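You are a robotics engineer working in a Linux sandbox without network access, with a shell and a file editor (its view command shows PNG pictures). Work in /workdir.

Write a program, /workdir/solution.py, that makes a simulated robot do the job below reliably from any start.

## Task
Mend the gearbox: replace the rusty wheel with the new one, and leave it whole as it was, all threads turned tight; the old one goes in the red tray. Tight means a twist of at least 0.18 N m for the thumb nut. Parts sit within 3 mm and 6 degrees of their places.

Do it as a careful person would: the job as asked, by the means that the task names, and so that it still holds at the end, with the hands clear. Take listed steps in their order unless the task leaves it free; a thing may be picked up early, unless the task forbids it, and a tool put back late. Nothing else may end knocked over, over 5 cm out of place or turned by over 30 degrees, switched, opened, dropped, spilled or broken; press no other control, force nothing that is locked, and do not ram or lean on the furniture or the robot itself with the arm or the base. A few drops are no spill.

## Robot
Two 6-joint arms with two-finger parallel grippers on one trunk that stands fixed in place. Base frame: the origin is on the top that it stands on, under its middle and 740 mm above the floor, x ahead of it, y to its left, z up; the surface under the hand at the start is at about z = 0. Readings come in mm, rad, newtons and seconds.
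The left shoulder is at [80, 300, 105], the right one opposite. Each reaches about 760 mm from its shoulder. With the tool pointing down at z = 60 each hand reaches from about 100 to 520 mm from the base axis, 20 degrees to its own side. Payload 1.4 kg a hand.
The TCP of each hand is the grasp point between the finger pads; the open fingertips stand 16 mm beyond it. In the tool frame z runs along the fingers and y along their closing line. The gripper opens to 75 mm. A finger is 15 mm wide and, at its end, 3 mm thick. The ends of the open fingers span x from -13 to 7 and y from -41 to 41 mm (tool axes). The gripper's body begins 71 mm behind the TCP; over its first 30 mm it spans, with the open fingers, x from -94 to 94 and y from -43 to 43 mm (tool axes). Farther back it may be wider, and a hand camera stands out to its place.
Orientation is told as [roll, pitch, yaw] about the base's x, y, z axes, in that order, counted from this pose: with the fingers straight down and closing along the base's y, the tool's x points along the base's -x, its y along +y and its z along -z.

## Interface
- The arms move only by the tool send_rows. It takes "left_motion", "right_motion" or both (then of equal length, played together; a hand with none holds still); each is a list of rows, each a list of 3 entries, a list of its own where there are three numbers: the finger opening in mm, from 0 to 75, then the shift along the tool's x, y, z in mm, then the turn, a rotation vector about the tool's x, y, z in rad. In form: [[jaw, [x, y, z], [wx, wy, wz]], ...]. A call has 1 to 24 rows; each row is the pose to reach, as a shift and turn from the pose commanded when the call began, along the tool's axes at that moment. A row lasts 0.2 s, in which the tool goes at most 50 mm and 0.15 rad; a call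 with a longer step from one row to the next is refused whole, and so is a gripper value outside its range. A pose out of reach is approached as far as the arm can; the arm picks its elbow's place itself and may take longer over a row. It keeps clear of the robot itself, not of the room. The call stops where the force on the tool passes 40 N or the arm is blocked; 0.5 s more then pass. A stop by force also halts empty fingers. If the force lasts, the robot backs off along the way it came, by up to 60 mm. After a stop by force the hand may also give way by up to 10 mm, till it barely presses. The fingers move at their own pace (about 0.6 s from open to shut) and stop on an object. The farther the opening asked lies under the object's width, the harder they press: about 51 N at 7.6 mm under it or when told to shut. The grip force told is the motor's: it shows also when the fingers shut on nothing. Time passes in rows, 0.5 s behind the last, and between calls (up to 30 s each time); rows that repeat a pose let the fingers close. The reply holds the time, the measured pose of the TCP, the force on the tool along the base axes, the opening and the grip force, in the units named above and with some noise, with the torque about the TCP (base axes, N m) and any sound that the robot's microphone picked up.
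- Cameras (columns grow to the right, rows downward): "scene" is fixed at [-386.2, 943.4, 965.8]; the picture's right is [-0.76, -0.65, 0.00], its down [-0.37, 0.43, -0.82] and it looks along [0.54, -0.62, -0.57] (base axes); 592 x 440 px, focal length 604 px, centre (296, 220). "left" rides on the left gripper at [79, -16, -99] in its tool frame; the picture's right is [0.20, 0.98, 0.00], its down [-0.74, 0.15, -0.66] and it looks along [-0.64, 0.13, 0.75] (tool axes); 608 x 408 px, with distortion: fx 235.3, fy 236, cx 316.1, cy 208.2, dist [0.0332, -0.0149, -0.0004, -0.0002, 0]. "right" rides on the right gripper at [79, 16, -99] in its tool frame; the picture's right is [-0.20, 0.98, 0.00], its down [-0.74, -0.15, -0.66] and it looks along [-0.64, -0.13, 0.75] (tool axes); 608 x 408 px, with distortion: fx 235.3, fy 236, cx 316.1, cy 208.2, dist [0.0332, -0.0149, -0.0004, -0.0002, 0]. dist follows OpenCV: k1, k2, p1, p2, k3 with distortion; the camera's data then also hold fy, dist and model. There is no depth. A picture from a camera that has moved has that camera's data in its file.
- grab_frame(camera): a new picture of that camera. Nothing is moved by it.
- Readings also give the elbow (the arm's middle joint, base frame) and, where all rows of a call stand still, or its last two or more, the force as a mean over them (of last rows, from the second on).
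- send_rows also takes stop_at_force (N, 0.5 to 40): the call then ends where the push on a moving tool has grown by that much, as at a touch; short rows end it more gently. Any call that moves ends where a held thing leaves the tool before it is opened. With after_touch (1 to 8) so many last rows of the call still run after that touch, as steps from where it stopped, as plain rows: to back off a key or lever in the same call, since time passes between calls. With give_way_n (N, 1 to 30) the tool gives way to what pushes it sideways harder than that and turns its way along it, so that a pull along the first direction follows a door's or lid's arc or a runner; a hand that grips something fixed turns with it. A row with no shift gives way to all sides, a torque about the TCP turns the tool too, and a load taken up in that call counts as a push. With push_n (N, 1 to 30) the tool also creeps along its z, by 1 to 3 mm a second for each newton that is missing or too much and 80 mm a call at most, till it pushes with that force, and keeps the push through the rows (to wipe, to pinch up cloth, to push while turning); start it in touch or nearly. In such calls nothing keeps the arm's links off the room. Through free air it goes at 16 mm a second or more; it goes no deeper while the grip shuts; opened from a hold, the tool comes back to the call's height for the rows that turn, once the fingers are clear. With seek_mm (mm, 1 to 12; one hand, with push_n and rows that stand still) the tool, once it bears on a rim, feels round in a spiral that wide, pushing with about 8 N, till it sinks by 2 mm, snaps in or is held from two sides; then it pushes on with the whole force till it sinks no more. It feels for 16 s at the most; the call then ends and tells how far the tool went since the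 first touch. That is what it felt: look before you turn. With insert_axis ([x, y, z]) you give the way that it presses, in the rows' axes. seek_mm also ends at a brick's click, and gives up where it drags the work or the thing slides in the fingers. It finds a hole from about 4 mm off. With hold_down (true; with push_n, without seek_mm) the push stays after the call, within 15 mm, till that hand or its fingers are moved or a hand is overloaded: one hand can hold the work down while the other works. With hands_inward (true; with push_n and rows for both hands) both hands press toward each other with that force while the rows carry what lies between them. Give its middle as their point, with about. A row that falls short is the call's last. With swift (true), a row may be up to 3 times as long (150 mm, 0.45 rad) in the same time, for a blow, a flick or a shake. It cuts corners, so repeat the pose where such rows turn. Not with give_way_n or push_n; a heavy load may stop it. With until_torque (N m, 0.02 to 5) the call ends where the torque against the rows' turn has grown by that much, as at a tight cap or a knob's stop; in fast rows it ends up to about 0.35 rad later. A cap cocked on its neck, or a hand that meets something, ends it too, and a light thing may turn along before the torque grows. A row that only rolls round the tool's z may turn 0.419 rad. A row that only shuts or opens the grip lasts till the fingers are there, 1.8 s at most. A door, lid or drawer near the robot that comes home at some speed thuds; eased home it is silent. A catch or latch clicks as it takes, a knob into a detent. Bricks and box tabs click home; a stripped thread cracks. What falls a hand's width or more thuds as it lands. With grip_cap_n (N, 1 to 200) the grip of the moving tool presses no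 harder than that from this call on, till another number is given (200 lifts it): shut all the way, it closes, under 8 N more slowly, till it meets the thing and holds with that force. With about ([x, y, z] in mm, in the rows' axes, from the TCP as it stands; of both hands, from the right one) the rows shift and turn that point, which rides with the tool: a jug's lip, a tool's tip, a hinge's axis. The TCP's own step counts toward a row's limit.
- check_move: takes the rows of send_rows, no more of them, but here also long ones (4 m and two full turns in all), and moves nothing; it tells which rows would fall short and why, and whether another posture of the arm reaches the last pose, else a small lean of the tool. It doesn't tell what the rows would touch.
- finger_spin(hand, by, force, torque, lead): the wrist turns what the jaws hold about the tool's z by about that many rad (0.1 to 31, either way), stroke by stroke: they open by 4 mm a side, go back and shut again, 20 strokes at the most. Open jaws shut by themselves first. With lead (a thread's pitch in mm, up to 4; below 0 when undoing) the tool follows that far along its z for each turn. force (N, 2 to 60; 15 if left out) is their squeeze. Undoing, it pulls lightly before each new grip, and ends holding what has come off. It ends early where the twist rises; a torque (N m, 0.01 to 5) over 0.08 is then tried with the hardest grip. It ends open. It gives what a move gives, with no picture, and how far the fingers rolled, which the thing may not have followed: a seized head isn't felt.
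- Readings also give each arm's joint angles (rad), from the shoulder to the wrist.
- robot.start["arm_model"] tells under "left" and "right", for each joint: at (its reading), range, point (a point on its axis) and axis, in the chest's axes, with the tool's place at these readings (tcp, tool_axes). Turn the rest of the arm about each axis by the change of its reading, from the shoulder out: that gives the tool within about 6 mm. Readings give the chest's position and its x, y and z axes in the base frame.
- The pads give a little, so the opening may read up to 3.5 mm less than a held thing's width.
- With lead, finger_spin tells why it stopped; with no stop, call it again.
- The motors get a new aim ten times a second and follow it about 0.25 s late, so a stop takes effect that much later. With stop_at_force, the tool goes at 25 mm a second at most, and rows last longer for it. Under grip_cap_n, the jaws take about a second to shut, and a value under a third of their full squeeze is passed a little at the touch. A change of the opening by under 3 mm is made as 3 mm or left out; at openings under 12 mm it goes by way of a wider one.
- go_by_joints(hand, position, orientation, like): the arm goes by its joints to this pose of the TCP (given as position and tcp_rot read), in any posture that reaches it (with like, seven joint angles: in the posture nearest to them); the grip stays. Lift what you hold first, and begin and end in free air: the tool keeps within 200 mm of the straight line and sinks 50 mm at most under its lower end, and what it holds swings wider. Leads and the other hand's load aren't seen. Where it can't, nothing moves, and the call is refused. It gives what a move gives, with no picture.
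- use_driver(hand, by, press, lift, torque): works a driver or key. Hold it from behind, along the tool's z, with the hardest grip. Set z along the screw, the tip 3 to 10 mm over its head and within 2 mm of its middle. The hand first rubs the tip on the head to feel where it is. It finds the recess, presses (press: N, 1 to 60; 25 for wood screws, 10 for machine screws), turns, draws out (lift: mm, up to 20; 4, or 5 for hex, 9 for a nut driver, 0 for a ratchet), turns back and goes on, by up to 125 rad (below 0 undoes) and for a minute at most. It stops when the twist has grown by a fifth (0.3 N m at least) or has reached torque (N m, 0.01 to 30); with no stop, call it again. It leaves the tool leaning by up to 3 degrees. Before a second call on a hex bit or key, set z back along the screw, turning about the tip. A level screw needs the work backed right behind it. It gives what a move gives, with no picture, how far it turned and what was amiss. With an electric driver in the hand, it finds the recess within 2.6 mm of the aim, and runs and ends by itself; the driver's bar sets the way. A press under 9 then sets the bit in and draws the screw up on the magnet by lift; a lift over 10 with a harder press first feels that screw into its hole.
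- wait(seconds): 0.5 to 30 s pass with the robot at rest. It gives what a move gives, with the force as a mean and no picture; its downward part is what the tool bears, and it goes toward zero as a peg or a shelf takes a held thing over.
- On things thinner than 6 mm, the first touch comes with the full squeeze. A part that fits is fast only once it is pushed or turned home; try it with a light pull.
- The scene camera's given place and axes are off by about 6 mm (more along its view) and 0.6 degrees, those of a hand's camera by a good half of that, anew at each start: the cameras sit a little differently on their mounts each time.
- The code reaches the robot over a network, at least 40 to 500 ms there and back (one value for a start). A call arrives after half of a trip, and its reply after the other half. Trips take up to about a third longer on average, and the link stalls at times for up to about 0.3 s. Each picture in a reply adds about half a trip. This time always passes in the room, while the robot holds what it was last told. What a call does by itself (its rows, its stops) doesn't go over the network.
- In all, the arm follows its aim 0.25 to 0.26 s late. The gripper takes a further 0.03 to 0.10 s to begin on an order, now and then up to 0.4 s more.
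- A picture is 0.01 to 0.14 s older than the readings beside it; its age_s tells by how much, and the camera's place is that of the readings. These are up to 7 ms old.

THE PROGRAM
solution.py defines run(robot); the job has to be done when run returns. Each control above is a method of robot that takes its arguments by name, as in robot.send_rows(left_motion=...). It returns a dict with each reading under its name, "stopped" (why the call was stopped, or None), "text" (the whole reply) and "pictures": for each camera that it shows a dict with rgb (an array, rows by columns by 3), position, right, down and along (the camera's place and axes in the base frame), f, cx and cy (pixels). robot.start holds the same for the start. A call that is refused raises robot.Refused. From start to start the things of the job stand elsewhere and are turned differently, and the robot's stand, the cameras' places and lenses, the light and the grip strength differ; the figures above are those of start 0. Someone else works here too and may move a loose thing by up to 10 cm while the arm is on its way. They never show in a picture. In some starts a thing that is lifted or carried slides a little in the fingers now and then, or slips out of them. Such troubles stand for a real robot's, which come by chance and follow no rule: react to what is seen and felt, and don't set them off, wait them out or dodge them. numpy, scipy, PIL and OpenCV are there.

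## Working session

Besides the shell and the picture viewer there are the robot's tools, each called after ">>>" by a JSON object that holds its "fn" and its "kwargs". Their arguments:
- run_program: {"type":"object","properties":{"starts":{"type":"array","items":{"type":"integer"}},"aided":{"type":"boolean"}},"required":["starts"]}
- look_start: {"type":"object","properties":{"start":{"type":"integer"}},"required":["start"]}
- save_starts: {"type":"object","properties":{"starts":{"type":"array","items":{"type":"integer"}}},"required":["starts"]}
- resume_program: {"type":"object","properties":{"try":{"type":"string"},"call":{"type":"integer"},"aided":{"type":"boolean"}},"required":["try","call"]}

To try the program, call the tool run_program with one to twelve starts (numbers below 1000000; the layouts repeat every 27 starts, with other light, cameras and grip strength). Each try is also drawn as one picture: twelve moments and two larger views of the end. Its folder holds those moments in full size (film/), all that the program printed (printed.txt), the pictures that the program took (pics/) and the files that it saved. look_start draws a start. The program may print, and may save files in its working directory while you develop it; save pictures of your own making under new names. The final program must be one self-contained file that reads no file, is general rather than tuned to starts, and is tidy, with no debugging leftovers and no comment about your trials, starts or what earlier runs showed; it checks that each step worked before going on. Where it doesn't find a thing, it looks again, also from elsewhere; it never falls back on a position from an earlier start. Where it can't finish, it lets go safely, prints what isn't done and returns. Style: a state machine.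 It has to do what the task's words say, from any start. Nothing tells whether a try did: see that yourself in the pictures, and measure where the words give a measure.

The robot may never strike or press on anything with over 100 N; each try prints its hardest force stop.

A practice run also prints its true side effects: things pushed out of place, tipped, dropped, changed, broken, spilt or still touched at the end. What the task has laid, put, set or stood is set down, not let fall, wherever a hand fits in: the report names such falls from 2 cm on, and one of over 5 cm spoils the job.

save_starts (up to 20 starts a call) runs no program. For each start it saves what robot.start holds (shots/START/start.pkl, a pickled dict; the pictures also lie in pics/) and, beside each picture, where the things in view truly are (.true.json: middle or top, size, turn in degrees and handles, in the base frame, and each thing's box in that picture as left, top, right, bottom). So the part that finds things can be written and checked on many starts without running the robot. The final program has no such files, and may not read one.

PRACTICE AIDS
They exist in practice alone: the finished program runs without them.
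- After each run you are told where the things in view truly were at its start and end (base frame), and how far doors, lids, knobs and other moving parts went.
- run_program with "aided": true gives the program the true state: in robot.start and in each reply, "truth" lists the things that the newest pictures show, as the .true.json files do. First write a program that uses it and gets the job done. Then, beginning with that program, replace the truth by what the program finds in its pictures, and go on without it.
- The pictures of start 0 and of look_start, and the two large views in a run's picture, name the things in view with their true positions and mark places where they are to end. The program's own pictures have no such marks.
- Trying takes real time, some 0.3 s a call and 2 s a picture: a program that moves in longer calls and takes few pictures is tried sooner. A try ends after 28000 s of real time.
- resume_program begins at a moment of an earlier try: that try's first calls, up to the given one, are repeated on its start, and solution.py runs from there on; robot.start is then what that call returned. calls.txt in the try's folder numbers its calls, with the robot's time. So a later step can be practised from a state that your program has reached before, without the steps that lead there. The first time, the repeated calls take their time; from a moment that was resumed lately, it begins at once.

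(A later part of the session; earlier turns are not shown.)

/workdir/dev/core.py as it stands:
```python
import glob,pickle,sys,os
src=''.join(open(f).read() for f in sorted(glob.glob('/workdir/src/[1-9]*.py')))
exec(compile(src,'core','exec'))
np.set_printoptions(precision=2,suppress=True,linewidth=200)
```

```bash
cd /workdir && cat src/60_cell.py
```

```text
# ---------------------------------------------------------------- what the robot knows

ALL_ROUND = np.arange(0, 2 * np.pi - 0.01, np.pi / 12)


class Part:
    """A loose thing. It is mounted on the gearbox, held in a hand or lying about, and may be lost."""

    def __init__(self, name, shape, hues, period, seat=None, entry=0.0, grip=(0, 0, 0), width=0.0,
                 headings=ALL_ROUND, rest=np.eye(4)):
        self.name, self.shape, self.hues = name, shape, hues
        self.period = period                    # the least turn after which it looks the same
        self.seat, self.entry = seat, entry     # its place in the gearbox, and the height where it meets its pin
        self.grip, self.width, self.headings = np.array(grip, float), width, headings
        self.rest = rest                        # how it lies on a table
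        self.mounted = seat                     # its pose in the gearbox's frame
        self.lying, self.lost = None, False     # its pose in the base frame; if lost, the last one known
        self.hand = self.held = None

    @property
    def jaw(self):
        return self.width + 14

    def place(self, mounted=None, lying=None, hand=None, held=None):
        if self.hand:
            self.hand.load = None
        self.mounted, self.lying, self.lost = mounted, lying, False
        self.hand, self.held = hand, held
        if hand:
            hand.load = self

    def lose(self, near=None):
        self.place(lying=near)
        self.lost = True

    def alike(self, pose):
        return [pose @ flat(0, 0, 0, yaw) for yaw in np.arange(0, 2 * np.pi - 0.01, self.period)]


class Table:
    """Where the table was bare when it was last seen."""
    STEP, CORNER, CELLS = 5.0, np.array([0.0, -600.0]), (101, 241)

    def __init__(self):
        self.points = lattice(*map(np.arange, self.CELLS), [0]).reshape(*self.CELLS, 3) * self.STEP + [*self.CORNER, 0]
        self.bare, self.distance = np.zeros(self.CELLS, np.uint8), np.zeros(self.CELLS)
        self.reserve([])

    def cells(self, points):
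        return ((points[..., :2] - self.CORNER) / self.STEP).round().astype(np.int32).clip(0, np.array(self.CELLS) - 1)

    def reserve(self, outlines):
        """From now on these patches, and no others, are kept free."""
        self.open = np.ones(self.CELLS, np.uint8)
        for points in outlines:
            cv2.fillConvexPoly(self.open, cv2.convexHull(self.cells(points)[:, ::-1].astype(np.int32)), 0)
        self.measure()

    def measure(self):
        self.distance = self.STEP * cv2.distanceTransform(np.pad(self.bare * self.open, 1), cv2.DIST_L2, 5)[1:-1, 1:-1]

    def learn(self, picture, carried):
        eye, uv = picture.camera[:3, 3], picture.project(self.points)
        wood = cv2.medianBlur(picture.hue("wood").astype(np.float32), 5)
        glare = (picture.hue("grey") > 0.3) & (picture.tint[2] > 0.2) & (wood < 0.5)
        unclear = np.maximum(picture.covered(carried), cv2.dilate(glare.astype(np.float32), np.ones((5, 5))))
        seen = picture.holds(uv) & (norm(self.points - eye) < 2.3 * eye[2]) & (picture.sample(uv, unclear) == 0)
        self.bare[seen] = picture.sample(uv, wood)[seen] > 0.5
        self.measure()

    def room(self, points):
        """How far it is from each point to the nearest place that is not known to be bare."""
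        cell = self.cells(points)
        return self.distance[cell[..., 0], cell[..., 1]]


def moved_rows(rows, T):
    return np.c_[apply(T, rows[:, :3]), rows[:, 3:6] @ T[:3, :3].T, rows[:, 6:]]


def best_fit(fits):
    return max(fits, key=lambda fit: fit[1])


class Cell:
    """The hands, the gearbox and the loose things, and how pictures bring them up to date."""

    def __init__(self, robot):
        self.link, self.table = Link(robot), Table()
        self.hands = [Hand(self.link, side) for side in ("right", "left")]
        self.housing, self.pole, self.box = housing_shape(), pole_shape(), None
        # Kalman filter: the gearbox's x, y and yaw, then the joint offsets of both arms
        self.state, self.spread = np.zeros(15), np.eye(15) * 0.04 ** 2

        wheel, nut, grey = wheel_shape(), nut_shape(), ("grey",)
        along_arm = np.add.outer([-np.pi / 2, np.pi / 2], [0, -0.25, 0.25]).ravel()
        self.crank = Part("crank", crank_shape(), ("grey", "red"), 2 * np.pi, flat(SHAFT, 0, 49), 63.5, (0, 0, 20.5), 26,
                          along_arm, frame(rodrigues([-0.187, 0, 0]), (0, 0, 2.4)))
        self.nuts = [Part("thumb nut", nut, grey, TOOTH, flat(x, 0, 46.2), 58, (0, 0, 19.5), 29) for x in STUDS]
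        self.cover = Part("cover", cover_shape(), grey, 2 * np.pi, flat(0, 0, 42), 60, (*KNOB, 23.5), 17.5)
        self.old, self.new = [Part(name, wheel, hues, TOOTH, flat(AXLE, 0, 28), 43, (0, 0, 30.5), 21)
                              for name, hues in (("rusty wheel", ("rust",)), ("new wheel", grey))]
        self.brass = Part("brass wheel", brass_shape(), (), TOOTH, flat(SHAFT, 0, 28, TOOTH / 2))
        self.tray = Part("red tray", tray_shape(), ("red",), np.pi)
        self.parts = [self.crank, *self.nuts, self.cover, self.old, self.new, self.brass, self.tray]
        self.new.lose()
        self.tray.lose()

    def pose_of(self, part):
        if part.hand:
            return part.hand.pose() @ part.held
        return part.lying if part.mounted is None else self.box @ part.mounted

    def carried(self):
        return [(hand.load.shape, self.pose_of(hand.load)) for hand in self.hands if hand.load]

    def things(self, but=None):
        """Shape and pose of all that is known to stand on the table."""
        if self.box is None:
            return []
        standing = [p for p in self.parts if p is not but and not p.hand and not p.lost]
        return [(self.housing, self.box), (self.pole, np.eye(4))] + [(p.shape, self.pose_of(p)) for p in standing]

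    def clearance(self, points, but=None):
        least = 100.0
        for shape, pose in self.things(but):
            local = apply(inverse(pose), points)
            near = local[((local > shape.skin.min(0) - 40) & (local < shape.skin.max(0) + 40)).all(1)]
            if len(near):
                least = min(least, shape.distance(near).min())
        return least

    def look(self, hand):
        picture = hand.look()
        hand.check_load()
        if hand.load:
            self.fit_held(hand.load, picture)
        if hand.calibrated:
            self.table.learn(picture, self.carried())
        return picture

    def fit_held(self, part, picture, doubt=0.5):
        """How the part sits in the fingers: about as before, unless the picture says that it has slid or tipped."""
        tool = part.hand.pose()

        def fit(slid, tipped):
            held = raised(part.held, slid)
            slack = [doubt, 0.5, 3 if slid or tipped else doubt, 0.005, 0.1 if tipped else 0.006, 0.04]
            T, share = align(picture, lambda T: moved_rows(picture.visible(part.shape, T @ held), held), tool, slack,
                             WIDE if tipped else FINE)
            return inverse(tool) @ T @ held, share - 0.03 * bool(slid) - 0.06 * tipped

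        held, share = best_fit(fit(slid, tipped) for slid in (0, 3, 6, 9, 12) for tipped in (False, True))
        if share > 0.25:
            part.held = held
        return share

    # -------- the gearbox

    def box_rows(self, picture, box):
        pieces = [(self.housing, np.eye(4))] + [(p.shape, p.mounted) for p in self.parts if p.mounted is not None]
        placed, carried = [(shape, box @ at) for shape, at in pieces], self.carried()
        return np.vstack([moved_rows(picture.visible(*placed[i], carried + placed[:i] + placed[i + 1:]), at)
                          for i, (_, at) in enumerate(pieces)])

    def find_box(self, picture):
        def fit(guess, stages):
            return align(picture, lambda box: self.box_rows(picture, box), guess, [15, 15, 15, 0.1, 0.1, 0.1], stages)

        best = (None, 0) if self.box is None else fit(self.box, WIDE[1:])
        if best[1] < 0.42:
            for guess in plate_guesses(picture, self.carried()):
                pose, share = fit(guess, WIDE)
                best = best_fit([best, (pose, share), *([fit(pose, WIDE)] if share > 0.2 else [])])
                if best[1] > 0.42:
                    break
        return best

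    def sight_box(self, hand):
        """Takes a picture and sets the hand's pose by the gearbox in it. None if it doesn't show."""
        picture = self.look(hand)
        seen, share = self.find_box(picture)
        if share < 0.38 or not self.reckon(hand, inverse(seen) @ hand.pose()):
            return None
        hand.place_camera(picture)
        return picture

    def reckon(self, hand, relative):
        """Brings in a sighting of the tool's pose in the gearbox's frame. False if it can't be true."""
        q, own = hand.read_joints(), 3 + 6 * self.hands.index(hand) + np.arange(6)

        def update(state, spread):
            now = state
            for _ in range(3):
                tool, J = hand.chain.solve(q + now[own])
                box = flat(now[0], now[1], 0, now[2])
                H = np.zeros((6, 15))
                H[:, own], H[0, 0], H[1, 1], H[:, 2] = J, -1, -1, -np.r_[np.cross(UP, tool[:3, 3] - box[:3, 3]), UP]
                miss = gap(tool, box @ relative) + H @ (now - state)
                S = H @ spread @ H.T + np.diag([1.0] * 3 + [0.006 ** 2] * 3) + J @ J.T * 0.004 ** 2
                gain = np.linalg.solve(S, H @ spread).T
                now = state + gain @ miss
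            return now, spread - gain @ H @ spread, miss @ np.linalg.solve(S, miss)

        state, spread, surprise = update(self.state, self.spread + np.diag([0.05, 0.05, 1e-6] + [1e-7] * 12))
        if self.box is None or surprise > 25:
            box = hand.chain.pose(q + self.state[own]) @ inverse(relative)
            spread = self.spread.copy()
            spread[:3], spread[:, :3] = 0, 0
            state, spread, surprise = update(np.r_[box[:2, 3], yaw_of(box), self.state[3:]],
                                             spread + np.diag([1e4, 1e4, 1] + [0] * 12))
            if surprise > 60:
                return False
        self.state, self.spread, self.box = state, spread, flat(state[0], state[1], 0, state[2])
        hand.offsets, hand.calibrated = state[own], True
        for _ in range(2):
            tool, J = hand.chain.solve(q + hand.offsets)
            hand.offsets = hand.offsets + np.linalg.solve(J, gap(tool, self.box @ relative))
        return True

    def fit_mounted(self, part, picture, guesses, slack):
        """The pose in the gearbox's frame that fits best, from any of the guesses, and the share of edges found."""
        others = self.things(part) + self.carried()
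        pose, share = best_fit(align(picture, lambda T: picture.visible(part.shape, T, others), self.box @ guess, slack)
                               for guess in guesses)
        return inverse(self.box) @ pose, share

    # -------- loose things

    def spot(self, part, picture):
        """Looks for a lying part in a picture, first where it was. True if it is there."""
        others = self.things(part) + self.carried()
        finder = Finder(picture, part.shape, part.hues, [thing for thing in others if thing[0] is not self.tray.shape])
        phases = [flat(0, 0, 0, k * TOOTH / 3) for k in ((0, 1, -1) if part in (self.old, self.new) else (0,))]

        def fit(guess):
            pose, share = best_fit(align(picture, lambda T: picture.visible(part.shape, T, others), guess @ phase,
                                         [8, 8, 4, 0.015, 0.015, 0.15], WIDE) for phase in phases)
            colour = finder.score(pose)
            return pose, (share + colour / 4) * (colour > 0.35 and -12 < pose[2, 3] < 25)

        pose, merit = (None, 0) if part.lost else fit(part.lying)
        if merit < 0.72:
            yaws = np.arange(0, part.period, 0.26) if part.period > 1 else [0]
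            stances = [flat(0, 0, 0, yaw) @ part.rest for yaw in yaws]
            fits = [fit(guess) for guess in finder.guesses(self.table.points, stances)]
            pose, merit = best_fit([(pose, merit + 0.07), *fits])
        self.merit = merit
        if merit > 0.5:
            part.place(lying=pose)
        return merit > 0.5
```

```bash
cd /workdir && cat src/70_moves.py
```

```text
# ---------------------------------------------------------------- moving about and handling parts

CRUISE, MARGIN = 52.0, 13.0   # on its way, all of a hand stays this high, and this far from known things
LEANS = (0.0, 0.19, -0.19, 0.38, 0.55)


def in_the_open(tool):
    """Is this a place to choose for a hand: off the trunk, the wall on the right and what stands at the back?"""
    return 120 < tool[0, 3] < 390 and -405 < tool[1, 3] < 470 and norm(tool[:2, 3]) > 170


def cost_of(option):
    return option[0]


class Handler(Cell):
    """Looks for parts, picks them up and sets them down."""

    def __init__(self, robot):
        super().__init__(robot)
        self.used_spots = [np.zeros(3)]

    def lift_clear(self, pose, body):
        pose = raised(pose, max(0.0, CRUISE - apply(pose, body)[:, 2].min()))
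        while self.clearance(apply(pose, body)) < MARGIN and pose[2, 3] < 170:
            pose = raised(pose, 5)
        return pose

    def travel(self, hand, goal, jaw=None):
        """Brings a hand to a pose, after the other hand has made way."""
        for other in self.hands:
            if other is not hand and other.pose()[1, 3] * other.mirror[1, 1] < 270:
                self.retire(other)
        self.hop(hand, goal, jaw)

    def hop(self, hand, goal, jaw=None):
        """Straight up, across and straight down."""
        hand.anchor()
        body = hand_points(max(hand.opening, jaw or 0))
        if hand.load:
            body = np.vstack([body, apply(hand.load.held, hand.load.shape.skin)])
        way = [self.lift_clear(pose, body) for pose in hand.way(hand.pose(), goal)]
        heights = np.array([pose[2, 3] for pose in way])
        heights = np.minimum(np.maximum.accumulate(heights), np.maximum.accumulate(heights[::-1])[::-1])
        way = [hand.leaned(raised(pose, z - pose[2, 3])) for pose, z in zip(way, heights)]
        aims = [hand.aim_for(pose) for pose in (way[0], *way, way[-1], hand.leaned(goal))]
        if not hand.glide(*aims, jaw=jaw):
            hand.shunned.append(goal)
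            raise Trouble(f"the {hand.side} hand was stopped on its way")

    def retire(self, hand):
        side = hand.mirror[1, 1]
        goal = pointing((255, 385 * side, 150), 0.4 * side, 0.1)
        if norm(gap(hand.pose(), goal)[:3]) > 25:
            self.hop(hand, goal)

    def viewpoint(self, hand, target, roll):
        """A pose from which the target shows ahead of the fingers; None if the hand has none."""
        options = lattice([-0.35, -0.15, 0.0, 0.15, 0.35, 0.55, 0.7], [0.15, 0.3, 0.45, 0.6, 0.7])
        for lean, above in options[np.argsort(abs(options - [0.15, 0.3]) @ [1, 1.6])]:
            tool = pointing((0, 0, 150), hand.chain.bearing(target) + roll, lean)
            camera = tool @ hand.camera
            ray = camera[:3, :3] @ [0, -above, 1]
            tool = shifted(tool, target - camera[:3, 3] - ray * (target[2] - camera[2, 3]) / ray[2])
            if in_the_open(tool) and hand.reaches(tool):
                return tool
        return None

    def nearest_hand(self, point):
        return min(self.hands, key=lambda hand: norm(point[:2] - hand.chain.foot))

    def view(self, hand, target, roll=0.0):
        """Brings a hand to where it sees the target. False if there is no such place."""
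        tool = self.viewpoint(hand, target, roll)
        if tool is not None:
            self.travel(hand, tool, None if hand.load else OPEN)
        return tool is not None

    def overlook(self, hand, outward, radius=205):
        """Brings a hand to where it has a wide view of the table, in a direction turned outward from straight ahead."""
        bearing = outward * hand.mirror[1, 1]
        place = apply(flat(*hand.chain.foot, 0, bearing), (radius, 0, 155))
        self.travel(hand, pointing(place, bearing), None if hand.load else OPEN)

    def locate_box(self, hand):
        for roll in () if self.box is None else (0, 0.5):
            if self.view(hand, apply(self.box, (0, 0, 20)), roll) and self.sight_box(hand):
                return
        for outward, radius in ((-0.95, 205), (-0.65, 250), (-1.1, 290), (-0.8, 330), (-0.35, 205)):
            self.overlook(hand, outward, radius)
            if self.sight_box(hand):
                return
        raise Trouble(f"the {hand.side} hand doesn't find the gearbox")

    def see_box(self, hand):
        """A picture with the gearbox in it, from where the hand is."""
        picture = self.sight_box(hand) or self.sight_box(hand)
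        if picture is None:
            self.locate_box(hand)
            raise Trouble("the gearbox was not where it had been")
        return picture

    def glimpse(self, part, place, roll):
        """Looks at a place. Where the part shows, that is noted as a place to look again."""
        hand = self.nearest_hand(place)
        seen = self.view(hand, place * [1, 1, 0], roll) and self.spot(part, self.look(hand))
        part.lose(part.lying)
        return seen

    def locate(self, part):
        """Looks for a lost part, round where it was and then all over the table, till two views of it agree."""
        if not part.lost:
            return
        places = lattice([170, 290, 410], np.arange(-450, 451, 150.0), [0])
        near = np.array([330, -330 if part is self.tray else 260, 0]) if part.lying is None else part.lying[:3, 3]
        places = np.vstack([near, places[np.argsort(norm(places - near))]])
        for count, roll in ((1, 0.0), (1, 0.8), (7, 0.0), (4, -0.8), (99, 0.4)):
            for place in places[:count]:
                if not self.glimpse(part, place, roll):
                    continue
                for turn in (0.5, -0.5):
                    first = part.lying
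                    if self.glimpse(part, first[:3, 3], roll + turn) and norm(gap(first, part.lying)[:3]) < 22:
                        return part.place(lying=part.lying)
        raise Trouble(f"the {part.name} is nowhere to be seen")

    # -------- picking up

    def awkwardness(self, hand, tool):
        """The arm's strain, and at the gearbox how far the camera is from its best side."""
        at_box = norm(tool[:2, 3] - self.box[:2, 3]) < 90
        return hand.strain(tool) + at_box * 0.25 * wrap(heading_of(tool) - yaw_of(self.box) - np.pi / 2) ** 2

    def can_work(self, hand, part, tool):
        """Can the hand hold the part at this pose, open its fingers there and rise?"""
        fingers = np.vstack([hand_points(part.width), hand_points(part.jaw)])
        return hand.reaches(tool) and hand.reaches(raised(tool, 24)) and self.clearance(apply(tool, fingers), part) > 0.5

    def grips(self, part, hands, leans=LEANS):
        """Cost, hand and tool pose in the part's frame of the ways to take a part, the easiest first."""
        pose = self.pose_of(part)
        grips = [(hand, pointing(part.grip, heading, lean), abs(lean))
                 for hand in hands for heading in part.headings for lean in leans]
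        return sorted(((self.awkwardness(hand, pose @ grip) + 2 * lean, hand, grip) for hand, grip, lean in grips
                       if hand.radius(pose @ grip) < 560), key=cost_of)

    def choose_grip(self, part, goals, leans=LEANS):
        """The easiest hand and grip that serve for one of the goals too; else for none."""
        pose, best = self.pose_of(part), (np.inf, None, None)
        for cost, hand, grip in self.grips(part, self.hands, leans):
            if cost < best[0] and self.can_work(hand, part, pose @ grip):
                cost += self.best_goal(hand, part, grip, goals)[0] if goals else 0
                best = min(best, (cost, hand, grip), key=cost_of)
        if best[1] is None:
            raise Trouble(f"no hand can take the {part.name}")
        return best[1:]

    def best_goal(self, hand, part, grip, goals):
        """Cost and pose of the easiest goal for a part in this grip; None in place of it if none can be reached."""
        options = sorted(((self.awkwardness(hand, goal @ grip), goal) for goal in goals if hand.radius(goal @ grip) < 560),
                         key=cost_of)
        return next((option for option in options[:4] if self.can_work(hand, part, option[1] @ grip)), (8.0, None))

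    def close_in(self, hand, part, grip):
        """Brings the open fingers round a part, with a look at each stage. False if it has been moved."""
        def tool():
            return self.pose_of(part) @ grip

        for height in (45, 22, 0, 0):
            before = tool()
            if height == 45:
                self.travel(hand, raised(before, height), part.jaw)
            elif norm(gap(hand.pose(), raised(before, height))[:3]) > 3:
                hand.move(raised(before, height), pace=12)
            if height < 45:
                hand.settle(raised(before, height), *((1.5, 3.0, 0.03) if height else ()))
            if part.mounted is not None:
                self.see_box(hand)
            elif not self.spot(part, self.look(hand)):
                part.lose(part.lying)
                return False
            change = gap(before, tool())
            if norm(change[:2]) > 6 + height / 4 or abs(change[5]) > 0.3:
                return False
            if height == 0 and norm(gap(hand.pose(), tool())[:3]) < 1.3:
                return True
        return hand.settle(tool(), 1.5, 2.0, 0.04)

    def reach_for(self, part, goals=None, leans=LEANS):
        for _ in range(5):
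            self.locate(part)
            hand, grip = self.choose_grip(part, goals, leans)
            if self.close_in(hand, part, grip):
                return hand
        raise Trouble(f"the fingers don't get round the {part.name}")

    def squeeze(self, hand, part):
        hand.grip(0)
        if abs(hand.opening - part.width + 0.7) > 3.5:
            raise Trouble(f"the fingers have missed the {part.name}")

    def take(self, hand, part):
        """From now on the part goes with the hand, whose pads have centred it."""
        held = inverse(hand.pose()) @ self.pose_of(part)
        axis = apply(held, part.grip)
        held = turned(held, [-np.arcsin(held[1, 2]), 0, 0], axis)
        part.place(hand=hand, held=shifted(held, [0, -axis[1], 0]))

    def draw_up(self, part, height):
        """Lifts a held part till its underside is at a height, easing it where it sticks."""
        hand, stuck = part.hand, 0
        while (left := height - self.pose_of(part)[2, 3]) > 1:
            hand.shift(UP * min(left + 2, 20 - hand.lead()), pace=4)
            if hand.lead() > 14:
                stuck += 1
                hand.wiggle(1.5 * stuck, 0.01 * stuck)
            if stuck > 3 or hand.stopped:
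                return False
        return True

    def pick(self, part, goals=None):
        hand, mounted = self.reach_for(part, goals), part.mounted
        self.squeeze(hand, part)
        self.take(hand, part)
        self.fit_held(part, hand.look(), doubt=2.5)
        if not self.draw_up(part, self.pose_of(part)[2, 3] + 12 if mounted is None else part.entry + 6):
            pose = self.pose_of(part)
            hand.shift(UP * -hand.lead())
            part.place(*((None, pose) if mounted is None else (mounted, None)))
            raise Trouble(f"the {part.name} doesn't come up")

    def fetch(self, part, goals):
        """Gets the part into a hand that can put it at one of the goals, by way of the table if need be."""
        for _ in range(3):
            if not part.hand:
                self.pick(part, goals())
            goal = self.best_goal(part.hand, part, inverse(part.held), goals())[1]
            if goal is not None:
                return goal
            self.park(part, self.nearest_hand(goals()[0][:3, 3]))
        raise Trouble(f"no hand gets the {part.name} to its place")

    # -------- setting down

    def footprint(self, part, grip):
        fingers = apply(grip, hand_points(part.jaw))
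        points = np.vstack([part.shape.skin, fingers[fingers[:, 2] < 35]])
        return points[np.unique((points[:, :2] / 10).round(), axis=0, return_index=True)[1]]

    def parking_spot(self, part, hand, grip, taker):
        """Cost and pose on bare table, within easy reach of the part's hand and of the hand that is to take it next."""
        outline, spots = self.footprint(part, grip), self.table.points[::3, ::3].reshape(-1, 3)
        spots = spots[(spots[:, 0] > 90) & (spots[:, 0] < 360) & (self.table.room(spots) > 25)]
        for foot in (hand.chain.foot, taker.chain.foot):
            spots = spots[abs(norm(spots[:, :2] - foot) - 315) < 135]
        costs = norm(spots - self.box[:3, 3]) / 500 + 2.0 * (norm(spots[:, None] - self.used_spots).min(1) < 50)
        options = []
        for yaw in ALL_ROUND:
            stance = flat(0, 0, 0, yaw) @ part.rest
            rooms = self.table.room(spots[:, None] + apply(stance, outline)).min(1, initial=99)
            for spot, cost, room in zip(spots, costs, rooms):
                pose = shifted(stance, spot)
                tool = pose @ grip
                if room > 14 and abs(hand.roll(tool)) < 1.6 and hand.radius(tool) > 205 and in_the_open(tool):
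                    cost += hand.strain(tool) + max(0, taker.radius(pose) - 350) / 40 + max(0, 50 - room) / 20
                    options.append((cost, pose))
        for cost, pose in sorted(options, key=cost_of)[:300]:
            if self.clearance(apply(pose, outline)) > 18 and self.can_work(hand, part, pose @ grip):
                return cost, pose
        return np.inf, None

    def berth(self, part):
        """The best pose on the table for a part that is yet to be taken, and the patch that it needs there."""
        options = [(np.inf, [], [])]
        for hand in self.hands:
            for effort, _, grip in self.grips(part, [hand]):
                if hand.reaches(self.pose_of(part) @ grip):
                    cost, pose = self.parking_spot(part, hand, grip, hand)
                    if pose is not None:
                        options.append((effort + cost, [pose], [apply(pose, self.footprint(part, grip))]))
                    break
        return min(options, key=cost_of)[1:]

    def park(self, part, taker=None):
        hand = part.hand
        for attempt in range(8):
            pose = self.parking_spot(part, hand, inverse(part.held), taker or hand)[1]
            if pose is None:
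                if attempt == 4:
                    self.table.reserve([])
                self.overlook(hand, (0.3, -0.3, -0.8, -1.1)[attempt % 4], 205 if attempt < 4 else 280)
                self.look(hand)
                continue
            self.used_spots.append(pose[:3, 3])
            self.travel(hand, raised(pose, CRUISE) @ inverse(part.held))
            self.look(hand)
            if self.table.room(apply(pose, self.footprint(part, inverse(part.held)))).min() > 6 and self.set_down(part, pose):
                return
        raise Trouble(f"there is no room for the {part.name}")

    def set_down(self, part, pose):
        """Lowers a part from above a pose till it stands, and lets go. False if something is in the way."""
        hand = part.hand
        if not hand.move(raised(pose, 7) @ inverse(part.held), pace=12):
            return False
        hand.settle(raised(pose, 7) @ inverse(part.held), 2.0, 4.0, 0.02, 2)
        for step in (7, 4, 4, 4, 4):
            before = hand.pose()[2, 3]
            hand.shift(-UP * step, pace=3)
            if before - hand.pose()[2, 3] < 1.2 and hand.lead() < -4:
                break
        else:
            raise Trouble(f"the {part.name} finds nothing to stand on")
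        if self.pose_of(part)[2, 3] - pose[2, 3] > 7:
            return False
        lying = self.pose_of(part)
        self.let_go(part, lying=raised(lying, pose[2, 3] - lying[2, 3]))
        if not self.spot(part, self.look(hand)):
            part.lose(part.lying)
        return True

    def let_go(self, part, **place):
        hand = part.hand
        hand.shift(UP * max(0.0, -2.5 - hand.lead()), rest=0)
        part.place(**place)
        hand.grip(part.jaw)
        hand.shift(UP * 30, pace=12)
```

```bash
cd /workdir && cat src/80_fit.py src/90_job.py
```

```text
# ---------------------------------------------------------------- fitting parts

THREAD_START = 54.2   # height of a nut's underside where its thread takes
PRESS = 6.0           # how far under a part the motors aim to seat it
TIGHT = 0.45          # N m as the motors tell it, which includes their friction


class Fitter(Handler):
    """Puts parts on their pins and works the thumb nuts."""

    def height_of(self, part):
        return self.pose_of(part)[2, 3]

    def line_up(self, part, seat, height):
        """Holds the part over its seat, by looks at both."""
        hand = part.hand

        def tool():
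            return self.box @ raised(seat, height - seat[2, 3]) @ inverse(part.held)

        hand.move(tool(), pace=10)
        for _ in range(5):
            hand.settle(tool(), 0.35, 0.9, 0.006 if part is self.cover else 0.014)
            self.see_box(hand)
            error = gap(hand.pose(), tool())
            if norm(error[:2]) < 0.5 and abs(error[5]) < (0.007 if part is self.cover else 0.03):
                return
            if norm(error[:2]) > 8:
                raise Trouble("the gearbox has moved")

    def sink(self, part, floor):
        """Lowers a part till it stops, and wiggles it where it stops above the floor. True if it gets there."""
        hand, wiggles = part.hand, [4.0, 3.2, 2.4]
        for _ in range(24):
            before = self.height_of(part)
            hand.shift(-UP * np.clip(PRESS + hand.lead() + np.clip(before - floor, 0, 2), 0, 5), pace=2.5)
            if before - self.height_of(part) > 0.4 or hand.lead() > 1 - PRESS:
                continue
            if self.height_of(part) < floor + min(3.0, (part.entry - floor) / 2):
                return True
            if not wiggles:
                break
            hand.wiggle(wiggles.pop(), 0.015 if part is self.cover else 0.06)
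        return False

    def insert(self, part, seat, floor):
        """Brings a held part down on its pin or pins."""
        hand = part.hand
        self.travel(hand, self.box @ raised(seat, 76 - seat[2, 3]) @ inverse(part.held))
        self.see_box(hand)
        for _ in range(3):
            self.line_up(part, seat, part.entry + 2.5)
            if self.sink(part, floor):
                return
            self.draw_up(part, part.entry + 5)
        raise Trouble(f"the {part.name} doesn't go on")

    def snap_home(self, part):
        """Pushes a push fit harder and harder till it snaps home, and eases off."""
        hand, home = part.hand, False
        while not (home or hand.stopped) and hand.reading("force")[2] < 32 and hand.lead() > -70:
            hand.shift(-UP * 4, pace=2)
            home = self.link.heard("snap")
        hand.shift(UP * (-2.5 - hand.lead()), pace=10)
        if not home:
            self.draw_up(part, part.entry + 5)
            raise Trouble(f"the {part.name} doesn't snap home")

    def seat_for(self, part, seat):
        """Fetches a part for a seat, and returns that seat turned as suits the hand."""
        goal = self.fetch(part, lambda: part.alike(self.box @ seat))
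        return inverse(self.box) @ goal

    def sits(self, part, picture):
        """Does the picture show the part in its seat?"""
        guesses = [raised(part.mounted, z) for z in (0, 3)]
        pose, share = self.fit_mounted(part, picture, guesses, [0.4, 0.4, 3, 0.01, 0.01, 0.05])
        return share > 0.28 and abs(pose[2, 3] - part.seat[2, 3]) < 2.2

    def check_seat(self, part, hand):
        for roll in (0.0, 0.7, -0.7, None):
            picture = self.sight_box(hand)
            if picture and self.sits(part, picture):
                return
            if roll is not None:
                self.view(hand, self.pose_of(part)[:3, 3], roll)
        raise Trouble(f"the {part.name} doesn't sit in its place")

    # -------- thumb nuts

    def axis_of(self, nut):
        return apply(self.box @ nut.mounted, nut.grip)

    def heading_in(self, hand, low, high):
        middle = (low + high) / 2
        return middle + wrap(heading_of(hand.pose()) - middle)

    def regrip(self, hand, nut, start, end):
        hand.grip(nut.jaw - 2)
        if not hand.twirl(self.axis_of(nut), start, end):
            raise Trouble("the hand was stopped beside a thumb nut")
        self.squeeze(hand, nut)

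    def tug(self, hand):
        """Pulls lightly. Returns how far the hand has risen; 0, and goes back, if it is held."""
        aim, before = hand.aim, hand.pose()[2, 3]
        hand.shift(UP * (8.5 - hand.lead()), pace=4)
        if hand.pose()[2, 3] - before > 2.5:
            return hand.pose()[2, 3] - before
        hand.glide(aim)
        return 0.0

    def unscrew(self, nut):
        """Turns a nut till a light pull takes it off its stud."""
        hand = self.reach_for(nut, leans=(0.0,))
        low, high = hand.roll_span(self.axis_of(nut))
        heading, rise = self.heading_in(hand, low, high), (high - low) / (2 * np.pi) * THREAD
        for _ in range(18):
            self.regrip(hand, nut, heading, low)
            step = min(rise, THREAD_START - nut.mounted[2, 3])
            if not hand.twirl(self.axis_of(nut), low, high, step):
                raise Trouble("a thumb nut doesn't turn")
            nut.mounted, heading = raised(nut.mounted, step), high
            if nut.mounted[2, 3] > THREAD_START - 0.7:
                aim, lifted = hand.aim, self.tug(hand)
                if lifted:
                    nut.mounted = raised(nut.mounted, lifted)
                    self.take(hand, nut)
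                    if self.draw_up(nut, nut.entry + 6):
                        return
                    nut.place(mounted=raised(nut.seat, THREAD_START - nut.seat[2, 3]))
                    hand.glide(aim)
        raise Trouble("a thumb nut doesn't come off")

    def twist(self, hand):
        return hand.reading("moment")[2]

    def tighten(self, hand, nut, heading):
        """Small turns till the twist is enough. Returns the new heading, and whether it is."""
        most = 0.0
        for count in range(12):
            hand.twirl(self.axis_of(nut), heading, heading - 0.06)
            heading, most = heading - 0.06, max(most, self.twist(hand))
            if most > TIGHT or (count > 3 and most < 0.17):
                break
        return heading, most > 0.75 * TIGHT

    def screw_down(self, hand, nut):
        """Turns a gripped nut down its stud till it is tight, and lets go of it."""
        low, high = hand.roll_span(self.axis_of(nut))
        heading = self.heading_in(hand, low, high)
        for _ in range(20):
            if heading - low < 1.0 or tilt_of(hand.pose()) > 0.07:
                self.regrip(hand, nut, heading, high)
                heading = high
            step = min((heading - low) / (2 * np.pi) * THREAD, nut.mounted[2, 3] - nut.seat[2, 3])
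            press = 3.5 if nut.mounted[2, 3] > THREAD_START - 1.2 else 1.0
            ran = hand.twirl(self.axis_of(nut) - UP * press, heading, low, -step, until_torque=0.26)
            nut.mounted, heading = raised(nut.mounted, -step), self.heading_in(hand, low, high)
            if not ran or self.twist(hand) > 0.25:
                if heading - low < 0.8:
                    self.regrip(hand, nut, heading, low + 2)
                    heading = low + 2
                heading, tight = self.tighten(hand, nut, heading)
                if tight:
                    hand.grip(nut.jaw)
                    hand.shift(UP * 30, pace=12)
                    return
        raise Trouble("a thumb nut doesn't get tight")


# ---------------------------------------------------------------- the job

class Step(Enum):
    SURVEY = "find the gearbox, the new wheel and the red tray"
    CRANK_OFF = "take off the crank"
    NUTS_OFF = "take off the thumb nuts"
    COVER_OFF = "take off the cover"
    OLD_WHEEL_OUT = "put the rusty wheel in the red tray"
    NEW_WHEEL_IN = "put in the new wheel"
    COVER_ON = "put the cover back"
    NUTS_ON = "turn the thumb nuts on tight"
    CRANK_ON = "put the crank back"
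    INSPECT = "look the work over"
    DONE = "done"


class Job(Fitter):
    """One method for each step. Each can be begun again after trouble, and returns the step that follows."""

    def __init__(self, robot):
        super().__init__(robot)
        self.tight = set()

    def survey(self):
        for hand in self.hands:
            if not hand.calibrated:
                if not hand.find_camera():
                    self.retire(hand)
                    hand.find_camera()
                self.locate_box(hand)
            self.locate_box(hand)
            for outward, radius in ((-0.75, 205), (-0.2, 260), (0.35, 205)):
                self.overlook(hand, outward, radius)
                picture = self.look(hand)
                for part in (self.tray, self.new):
                    if part.lying is None and self.spot(part, picture):
                        part.lose(part.lying)
        self.locate(self.tray)
        self.locate(self.new)
        return Step.CRANK_OFF

    def put_aside(self, part):
        if part.mounted is not None:
            self.pick(part, self.berth(part)[0])
        if part.hand:
            self.park(part)
        if part.lost:
            self.locate(part)

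    def crank_off(self):
        self.table.reserve([])
        self.table.reserve(self.berth(self.cover)[1])
        self.put_aside(self.crank)
        return Step.NUTS_OFF

    def nuts_off(self):
        for nut in self.nuts:
            if nut.mounted is not None:
                self.unscrew(nut)
            self.put_aside(nut)
        return Step.COVER_OFF

    def cover_off(self):
        self.table.reserve([])
        self.put_aside(self.cover)
        return Step.OLD_WHEEL_OUT

    def in_tray(self, part):
        if part.lying is None or part.lost or self.tray.lost:
            return False
        return (abs(apply(inverse(self.tray.lying), part.lying[:3, 3])) < (55, 40, 12)).all()

    def old_wheel_out(self):
        old, tray = self.old, self.tray
        for _ in range(4):
            self.locate(tray)
            self.locate(old)
            if self.in_tray(old):
                return Step.NEW_WHEEL_IN
            goal = self.fetch(old, lambda: old.alike(flat(*tray.lying[:2, 3], 4)))
            self.travel(old.hand, raised(goal, CRUISE) @ inverse(old.held))
            if not self.spot(tray, self.look(old.hand)):
                tray.lose(tray.lying)
            elif norm(gap(goal, tray.lying)[:2]) < 12:
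                self.set_down(old, goal)
        raise Trouble("the rusty wheel is not in the tray")

    def brass_turn(self, hand):
        """By how much the brass wheel is turned from how it stood."""
        brass = self.brass
        guesses = [brass.mounted @ flat(0, 0, 0, k * TOOTH / 4) for k in (0, 1, -1, 2)]
        pose, share = self.fit_mounted(brass, self.see_box(hand), guesses, [0.2, 0.2, 0.2, 0.002, 0.002, 0.2])
        if share > 0.25:
            brass.mounted = brass.seat @ flat(0, 0, 0, wrap(yaw_of(pose) - yaw_of(brass.seat), TOOTH))
        return yaw_of(brass.mounted) - yaw_of(brass.seat)

    def mount(self, part, seat):
        self.insert(part, seat, seat[2, 3])
        hand = part.hand
        self.let_go(part, mounted=seat)
        self.check_seat(part, hand)
        return hand

    def new_wheel_in(self):
        new = self.new
        seat = self.seat_for(new, new.seat)
        self.travel(new.hand, self.box @ raised(seat, 48) @ inverse(new.held))
        hand = self.mount(new, seat @ flat(0, 0, 0, -self.brass_turn(new.hand)))
        self.brass_turn(hand)
        return Step.COVER_ON

    def cover_on(self):
        self.mount(self.cover, self.seat_for(self.cover, self.cover.seat))
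        return Step.NUTS_ON

    def nuts_on(self):
        for nut in self.nuts:
            if nut in self.tight:
                continue
            if nut.mounted is not None:
                self.unscrew(nut)
            seat = self.seat_for(nut, nut.seat)
            self.insert(nut, seat, THREAD_START)
            hand = nut.hand
            nut.place(mounted=raised(seat, THREAD_START - seat[2, 3]))
            self.screw_down(hand, nut)
            self.check_seat(nut, hand)
            self.tight.add(nut)
        return Step.CRANK_ON

    def crank_on(self):
        crank = self.crank
        turn = yaw_of(self.brass.mounted) - yaw_of(self.brass.seat)
        seat = self.seat_for(crank, crank.seat @ flat(0, 0, 0, turn))
        self.insert(crank, seat, seat[2, 3])
        self.snap_home(crank)
        hand = crank.hand
        hand.glide(turned(hand.aim, -turn * UP, hand.aim[:3, 3]))
        self.let_go(crank, mounted=crank.seat)
        self.check_seat(crank, hand)
        return Step.INSPECT

    def inspect(self):
        for part in (self.tray, self.old):
            if not part.hand:
                part.lose(part.lying)
        self.old_wheel_out()
        for part in (self.crank, *self.nuts, self.cover):
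            self.check_seat(part, self.nearest_hand(self.box[:3, 3]))
        return Step.DONE

    def recover(self):
        """Frees every hand that carries nothing from what it may be gripping."""
        for hand in self.hands:
            if not hand.load and hand.jaw == 0:
                hand.grip(min(OPEN, hand.opening + 14))

    def withdraw(self):
        """Sets down what is held, and takes the hands out of the way."""
        for hand in self.hands:
            try:
                self.recover()
                if hand.load:
                    self.park(hand.load)
                self.retire(hand)
            except Trouble as trouble:
                print(f"The {hand.side} hand is not clear: {trouble}.")

    def work(self, step):
        failures = Counter()
        while step is not Step.DONE and failures[step] < 5:
            try:
                self.recover()
                step = getattr(self, step.name.lower())()
            except Trouble as trouble:
                failures[step] += 1
                print(f"Trouble with '{step.value}': {trouble}.")
        self.withdraw()
        left = list(Step)[list(Step).index(step):-1]
        print("Not done: " + "; ".join(s.value for s in left) + "." if left else "The gearbox is mended.")


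def run(robot):
    Job(robot).work(Step.SURVEY)
```

```bash
cd /workdir && cat dev/dbg.py dev/lab.py dev/ov.py dev/rep.py dev/ed.py; ls runs | tail -30
```

```text
# ======== development hooks (not part of the final program)
import pickle, os, re, time, functools, traceback, sys
np.set_printoptions(precision=2,suppress=True,linewidth=220)
def brief(r):
    t=' | '.join(l for l in r['text'].split('\n') if not any(l.startswith(k) for k in('left_','right_','chest','time','left joints allow','right joints allow','taken')))
    return t[:400]
class DBG: fresh=False; n=0; link=None; job=None; depth=0; log=[]; save=True
import builtins
def say(*a): builtins.print(f'[{DBG.n} {DBG.link.last["time"] if DBG.link else 0:.0f}s]'+' '*DBG.depth,*a,file=open('log.txt','a'))
def print(*a): say('PRINT',*a); builtins.print(f'[{DBG.n}]',*a)
_call=Link.call
def call(self,name,**a):
    r=_call(self,name,**a); DBG.n+=1; DBG.link=self
    b=brief(r)
    if b: say(f'!! {name}: {b}')
    return r
Link.call=call
_play=Hand.play
def play(self,aims,jaw=None,**k):
    a0=self.aim
    try: return _play(self,aims,jaw,**k)
    finally:
        pickle.dump(dict(n=DBG.n,side=self.side,a0=a0,aim=self.aim,known=not self.stopped,rows=len(aims),read=self.read_pose(),q=self.read_joints(),F=self.reading('force'),M=self.reading('moment'),jaw=self.opening,load=self.load and self.load.name,pose=self.pose(),t=self.link.last['time'],where=[f.name for f in traceback.extract_stack()[-6:-1]]),open('plays.pkl','ab'))
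Hand.play=play
def snapshot():
    j=DBG.job
    return dict(box=j.box,parts=[dict(name=p.name,mounted=p.mounted,lying=p.lying,lost=p.lost,hand=p.hand and p.hand.side,held=p.held) for p in j.parts],bare=np.packbits(j.table.bare),state=j.state,spread=j.spread)
_look=Hand.look
def look(self):
    p=_look(self); L=self.link.last; p.n=DBG.n
    if DBG.save: pickle.dump(dict(data={k:v for k,v in L['pictures'][self.side].items()},side=self.side,tool=self.pose(),C=self.camera,opening=self.opening,q=self.read_joints(),truth=L.get('truth'),time=L['time'],extra=snapshot(),where=[f.name for f in traceback.extract_stack()[:-1] if f.name not in('w','look')][-5:]),open(f'look_{DBG.n:04d}.pkl','wb'))
    return p
Hand.look=look
def hs(h):
    T=h.pose(); return f'{h.side[0]} p={T[:3,3].round(1)} hd={heading_of(T):.2f} tilt={tilt_of(T):.2f} lead={(h.aim[:3,3]-h.read_pose()[:3,3]).round(1)} F={h.reading("force")} Mz={h.reading("moment")[2]} jaw={h.opening}'
def nm(x):
    if isinstance(x,Part): return x.name
    if isinstance(x,Hand): return x.side
    if isinstance(x,np.ndarray) and x.shape==(4,4): return f'<{x[0,3]:.1f},{x[1,3]:.1f},{x[2,3]:.1f} y{np.degrees(yaw_of(x if x[2,2]>0 else x[:3,:3]@DOWN)):.1f} t{np.degrees(tilt_of(x)):.1f}>'
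    if isinstance(x,(float,np.floating)): return f'{x:.2f}'
    if isinstance(x,tuple): return '('+', '.join(map(nm,x))+')'
    if isinstance(x,(bool,np.bool_,int,Enum)) or x is None: return str(x)
    if isinstance(x,np.ndarray) and x.size<7: return str(x)
    return '.'
def trace(cls,name,before=True,after=None):
    f=getattr(cls,name)
    def w(self,*a,**k):
        if isinstance(self,Cell): DBG.job=self
        if before: say(f'> {name}',*map(nm,a))
        DBG.depth+=before
        try: r=f(self,*a,**k)
        finally: DBG.depth-=before
        if after: say(f'< {name}',*([] if before else map(nm,a)),'=',nm(r),after(self,*a))
        return r
    setattr(cls,name,w)
no=lambda *a:''
for n in 'survey crank_off nuts_off cover_off old_wheel_out new_wheel_in cover_on nuts_on crank_on inspect withdraw locate pick park insert unscrew screw_down'.split(): trace(Job,n)
trace(Job,'travel',False,lambda s,h,*a:hs(h))
trace(Job,'tug',False,lambda s,h,*a:hs(h))
trace(Job,'berth',False,no)
for n in 'choose_grip parking_spot fit_mounted sits brass_turn'.split(): trace(Job,n,False,no)
trace(Job,'find_box',False,no)
trace(Job,'fit_held',False,lambda s,p,*a:f'grip at {apply(p.held,p.grip)} axis {p.held[:2,2]} yaw {np.degrees(yaw_of(DOWN@p.held[:3,:3])):.1f}')
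trace(Job,'spot',False,lambda s,p,*a:nm(p.lying)+f' merit {s.merit:.2f}')
for n in 'close_in squeeze tighten regrip'.split(): trace(Job,n,False,lambda s,h,*a:hs(h))
for n in 'draw_up line_up sink snap_home'.split(): trace(Job,n,False,lambda s,p,*a:hs(p.hand)+f' under={s.pose_of(p)[2,3]:.1f}')
trace(Job,'set_down',False,no)
trace(Hand,'wiggle',False,lambda h,*a:hs(h))
trace(Hand,'twirl',False,lambda h,*a:hs(h))
trace(Hand,'find_camera',False,no)
PLAIN=(np.ndarray,float,int,bool,str,type(None),np.floating,np.bool_)
def plain(o): return {k:v for k,v in o.__dict__.items() if isinstance(v,PLAIN)}
def save_state(j,step):
    pickle.dump(dict(step=step,n=DBG.n,start=DBG.start,job=plain(j),table=plain(j.table),hands=[plain(h) for h in j.hands],parts=[({k:getattr(p,k) for k in KEEP if hasattr(p,k)},p.hand and p.hand.side) for p in j.parts],used=j.used_spots,tight=[n in j.tight for n in j.nuts]),open(f'state_{DBG.n:04d}.pkl','wb'))
KEEP='mounted lying lost held'.split()
def hook(name):
    f=getattr(Job,name)
    def w(self):
        save_state(self,name.upper()); return f(self)
    setattr(Job,name,w)
for st in list(Step)[:-1]: hook(st.name.lower())
RESUME=None
def run(robot):
    if RESUME:
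        S=pickle.load(open(RESUME,'rb')); now=dict(robot.start)
        class Shim:
            start={**S['start'],**now}; Refused=robot.Refused
            def __getattr__(self,k): return getattr(robot,k)
        Shim.start['arm_model']=S['start']['arm_model']
        j=Job(Shim()); DBG.n=S['n']; DBG.start=S['start']; j.__dict__.update(S['job']); j.table.__dict__.update(S['table'])
        for h,d in zip(j.hands,S['hands']): h.__dict__.update(d)
        for p,(d,side) in zip(j.parts,S['parts']):
            p.__dict__.update(d); p.hand=next((h for h in j.hands if h.side==side),None)
            if p.hand: p.hand.load=p
        j.used_spots=S['used']; j.tight={n for n,t in zip(j.nuts,S['tight']) if t}; step=Step[S['step']]
    else:
        DBG.start={k:v for k,v in robot.start.items() if k!='pictures'}; j=Job(robot); step=Step.SURVEY
    DBG.job=j; DBG.link=j.link
    try: j.work(step)
    except Exception: print(traceback.format_exc())
    print('END',j.link.last['time'])
exec(open('/workdir/dev/core.py').read())
def load_look(f):
    D=pickle.load(open(f,'rb')); p=Picture(D['data']); p.rgb=np.asarray(D['data']['rgb']); p.D=D; p.n=int(f[-8:-4]); p.file=f
    if D['side']!='scene':
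        p.free_rows=GRIPPER_ROW; p.camera=D['tool']@D['C']; p.own=[(finger_shape(round(D["opening"])),D['tool'])]; p.tool=D['tool']
    return p
def looks(d,*sel):
    fs=sorted(glob.glob(f'/workdir/runs/{d}/look_*.pkl'))
    if sel: fs=[f for f in fs if any((s[0]<=int(f[-8:-4])<=s[1]) if isinstance(s,tuple) else s==int(f[-8:-4]) for s in sel)]
    return [load_look(f) for f in fs]
def draw(pic,items,sc=3,box=None,gam=0.75,rad=18,label=None):
    im=(255*(pic.rgb[:,:,::-1]/255.)**gam).astype(np.uint8)
    im=cv2.resize(im,None,fx=sc,fy=sc,interpolation=cv2.INTER_CUBIC)
    for uv,col in items:
        for p in uv:
            if np.isfinite(p).all() and abs(p).max()<2000: cv2.circle(im,(int(((p[0]+.5)*sc-.5)*16),int(((p[1]+.5)*sc-.5)*16)),rad,col,-1,cv2.LINE_AA,4)
    if box is not None:
        box=np.clip(box,0,[pic.width,pic.height]*2); im=im[int(box[1]*sc):int(box[3]*sc),int(box[0]*sc):int(box[2]*sc)].copy()
    if im.size==0: im=np.zeros((20,20,3),np.uint8)
    cv2.putText(im,label or str(getattr(pic,'n','')),(4,14),0,0.5,(0,255,255),1)
    return im
def show(pic,shape,T,sc=4,half=55,others=(),**k):
    r=pic.visible(shape,T,others); uv=pic.project(apply(T,r[:,:3])); c=uv.mean(0) if len(uv) else pic.project(T[:3,3]); h=np.broadcast_to(half,2)
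    return draw(pic,[(uv,(0,255,0))],sc,np.r_[c-h,c+h].round(),**k)
def tile(ims,nc,out='/tmp/g.png'):
    H=max(i.shape[0] for i in ims); W=max(i.shape[1] for i in ims)
    ims=[np.pad(i,((0,H-i.shape[0]),(0,W-i.shape[1]),(0,0))) for i in ims]
    while len(ims)%nc: ims.append(ims[0]*0)
    cv2.imwrite(out,np.vstack([np.hstack(ims[i:i+nc]) for i in range(0,len(ims),nc)]))
def bundle(build,PAR,data,fixed=(),sched=((3,1.5),(3,1),(2,.7),(2,.6)),prior=0.3):
    """data: dicts pic,T,(others,damp,build)"""
    names=[k for k in PAR if k not in fixed]; P0=dict(PAR); PAR=dict(PAR)
    for reach,sig in sched:
        cache={}; M=[]
        for d in data:
            b=d.get('build',build)
            if b not in cache:
                S=b(PAR); A=S.table; dP=[]
                for k in names:
                    q=dict(PAR); q[k]+=1e-3; B=b(q).table
                    dP.append((B[:,:3]-A[:,:3])*1e3 if len(B)==len(A) else A[:,:3]*0)
                S.table=np.c_[A,np.arange(len(A))]; cache[b]=(S,np.stack(dP,-1))
            S,dP=cache[b]; pic=d['pic']; rows=pic.visible(S,d['T'],d.get('others',())); seen=inverse(pic.camera)@d['T']
            uv,n=pic.outline(apply(seen,rows[:,:3]),rows[:,3:6]@seen[:3,:3].T)
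            M.append((rows,dP[rows[:,14].astype(int)],uv,n)+pic.edges(uv,n,reach))
        x=np.zeros(len(names))
        for it in range(5):
            H=np.eye(len(names))*prior; b=-prior*(x+np.array([PAR[k]-P0[k] for k in names])); keep=[]; ee=[]
            for d,(rows,dP,uv,n,off,st) in zip(data,M):
                T=d['T']; pic=d['pic']; P=apply(T,rows[:,:3]+dP@x); cur=pic.project(P); res=((cur-uv)*n).sum(1)
                o,w=nearest_edges(off,st,res,sig); w=w*rows[:,13]
                g=np.stack([((pic.project(P+0.01*e)-cur)*n).sum(1)*100 for e in np.eye(3)],1); c=T[:3,3]
                Jp=np.c_[g,np.cross(P-c,g)]; Jm=np.einsum('ni,nik->nk',g@T[:3,:3],dP); r=o-res
                Hp=np.linalg.inv(Jp.T@(Jp*w[:,None])+np.diag(d.get('damp',[.01]*3+[100]*3))); Hpm=Jp.T@(Jm*w[:,None]); bp=Jp.T@(w*r)
                H+=Jm.T@(Jm*w[:,None])-Hpm.T@Hp@Hpm; b+=Jm.T@(w*r)-Hpm.T@Hp@bp; keep.append((Hp,Hpm,bp)); ee.append(np.sqrt((w*r*r).sum()/w.sum())); d['q']=w.sum()/rows[:,13].sum()
            dx=np.linalg.solve(H,b); x+=dx
            for d,(Hp,Hpm,bp) in zip(data,keep): d['T']=nudged(d['T'],Hp@(bp-Hpm@dx))
        for k,v in zip(names,x): PAR[k]+=v
        print(reach,sig,'rms',np.mean(ee).round(3),'q',np.mean([d['q'] for d in data]).round(3))
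    print({k:round(float(v),2) for k,v in PAR.items()})
    return PAR
# overlay: out dir scale ncols numbers
exec(open('/workdir/dev/lab.py').read())
SH={'crank':crank_shape(),'thumb nut':nut_shape(),'cover':cover_shape(),'rusty wheel':wheel_shape(),'new wheel':wheel_shape(),'brass wheel':brass_shape(),'red tray':tray_shape()}; HS=housing_shape()
def items(p):
    E=p.D['extra']; out=[]
    if E['box'] is not None: out.append((HS,E['box'],(0,255,0)))
    for q in E['parts']:
        if q['hand']==p.D['side']: out.append((SH[q['name']],p.tool@q['held'],(0,255,255)))
        elif q['mounted'] is not None and E['box'] is not None: out.append((SH[q['name']],E['box']@q['mounted'],(0,255,0)))
        elif q['lying'] is not None: out.append((SH[q['name']],q['lying'],(0,0,255) if q['lost'] else (255,255,0)))
    return out
def overlay(p,sc,box=(0,0,608,300),rad=12):
    I=items(p); L=[]
    for i,(s,T,c) in enumerate(I):
        r=p.visible(s,T,[(a,b) for k,(a,b,_) in enumerate(I) if k!=i]); L.append((p.project(apply(T,r[:,:3])),c))
    return draw(p,L,sc,np.array(box),rad=rad,gam=0.85,label=f"{p.n}{p.D['side'][0]} {p.D['where'][-2]}")
if __name__=='__main__' and len(sys.argv)>3:
    sel=[tuple(map(int,a.split('-'))) if '-' in a else int(a) for a in sys.argv[4:]]
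    tile([overlay(p,float(sys.argv[2]),rad=0 if float(sys.argv[2])<1 else 10) for p in looks(sys.argv[1],*sel)],int(sys.argv[3]))
import sys,glob,re,pickle
for d in sorted(glob.glob(f'/workdir/runs/{sys.argv[1]}_*'),key=lambda d:int(d.split('start')[-1])):
    L=open(d+'/log.txt').read()
    tight=re.findall(r'< tighten.*True\).*Mz=([-\d.]+)',L); snap=re.findall(r'heard: ([a-z, ]+)',L)
    sinks=re.findall(r'< sink (\w+)[^=]*= (\w+)',L); wig=[]; n=0
    for l in L.split('\n'):
        if '< wiggle' in l: n+=1
        m=re.search(r'< sink (\w+)[^=]*= (\w+)',l)
        if m: wig.append(m[1][:2]+str(n)+('' if m[2]=='True' else 'X')); n=0
    tilt=None
    for f in sorted(glob.glob(d+'/look_*.pkl'))[::-1][:3]:
        t=[x for x in pickle.load(open(f,'rb')).get('truth') or [] if 'crank' in x['name']]
        if t: tilt=t[0]['tilt']; break
    print(d.split('/')[-1],'Mz',tight,snap,'tilt',tilt,' '.join(wig),'sitsF',L.count('sits')-len(re.findall(r'< sits.*True',L)),'spotF',len(re.findall(r'< spot.*False',L)),'closeF',len(re.findall(r'< close_in.*= False',L)),'parks',L.count('> park'),'trouble',L.count('Trouble'),'other',set(re.sub(r'[\d.]+','N',x)[:50] for x in re.findall(r'!! (.*)',L) if 'heard' not in x and 'torque grew' not in x) or '')
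def sub(f,a,b,n=1):
    s=open(f).read(); assert s.count(a)>=1,(f,a); assert n!=1 or s.count(a)==1,(f,a,s.count(a)); open(f,'w').write(s.replace(a,b))
def between(f,a,b,new):
    s=open(f).read(); i=s.index(a); j=s.index(b,i); open(f,'w').write(s[:i]+new+s[j:])
G,SHP,P,V,A,C,M,F,J=[f'/workdir/src/{n}.py' for n in '10_geom 20_shape 30_parts 40_vision 50_arm 60_cell 70_moves 80_fit 90_job'.split()]
D='/workdir/dev/dbg.py'
018_start41
018_start45
018_start46
018_start48
018_start50
019_start0
020_start58
020_start59
020_start63
020_start65
020_start67
020_start68
020_start72
020_start73
020_start75
020_start77
020_start81
020_start82
021_start63
022_start63
023_start67
023_start68
023_start73
023_start75
023_start83
023_start84
023_start87
023_start88
023_start89
023_start91
```

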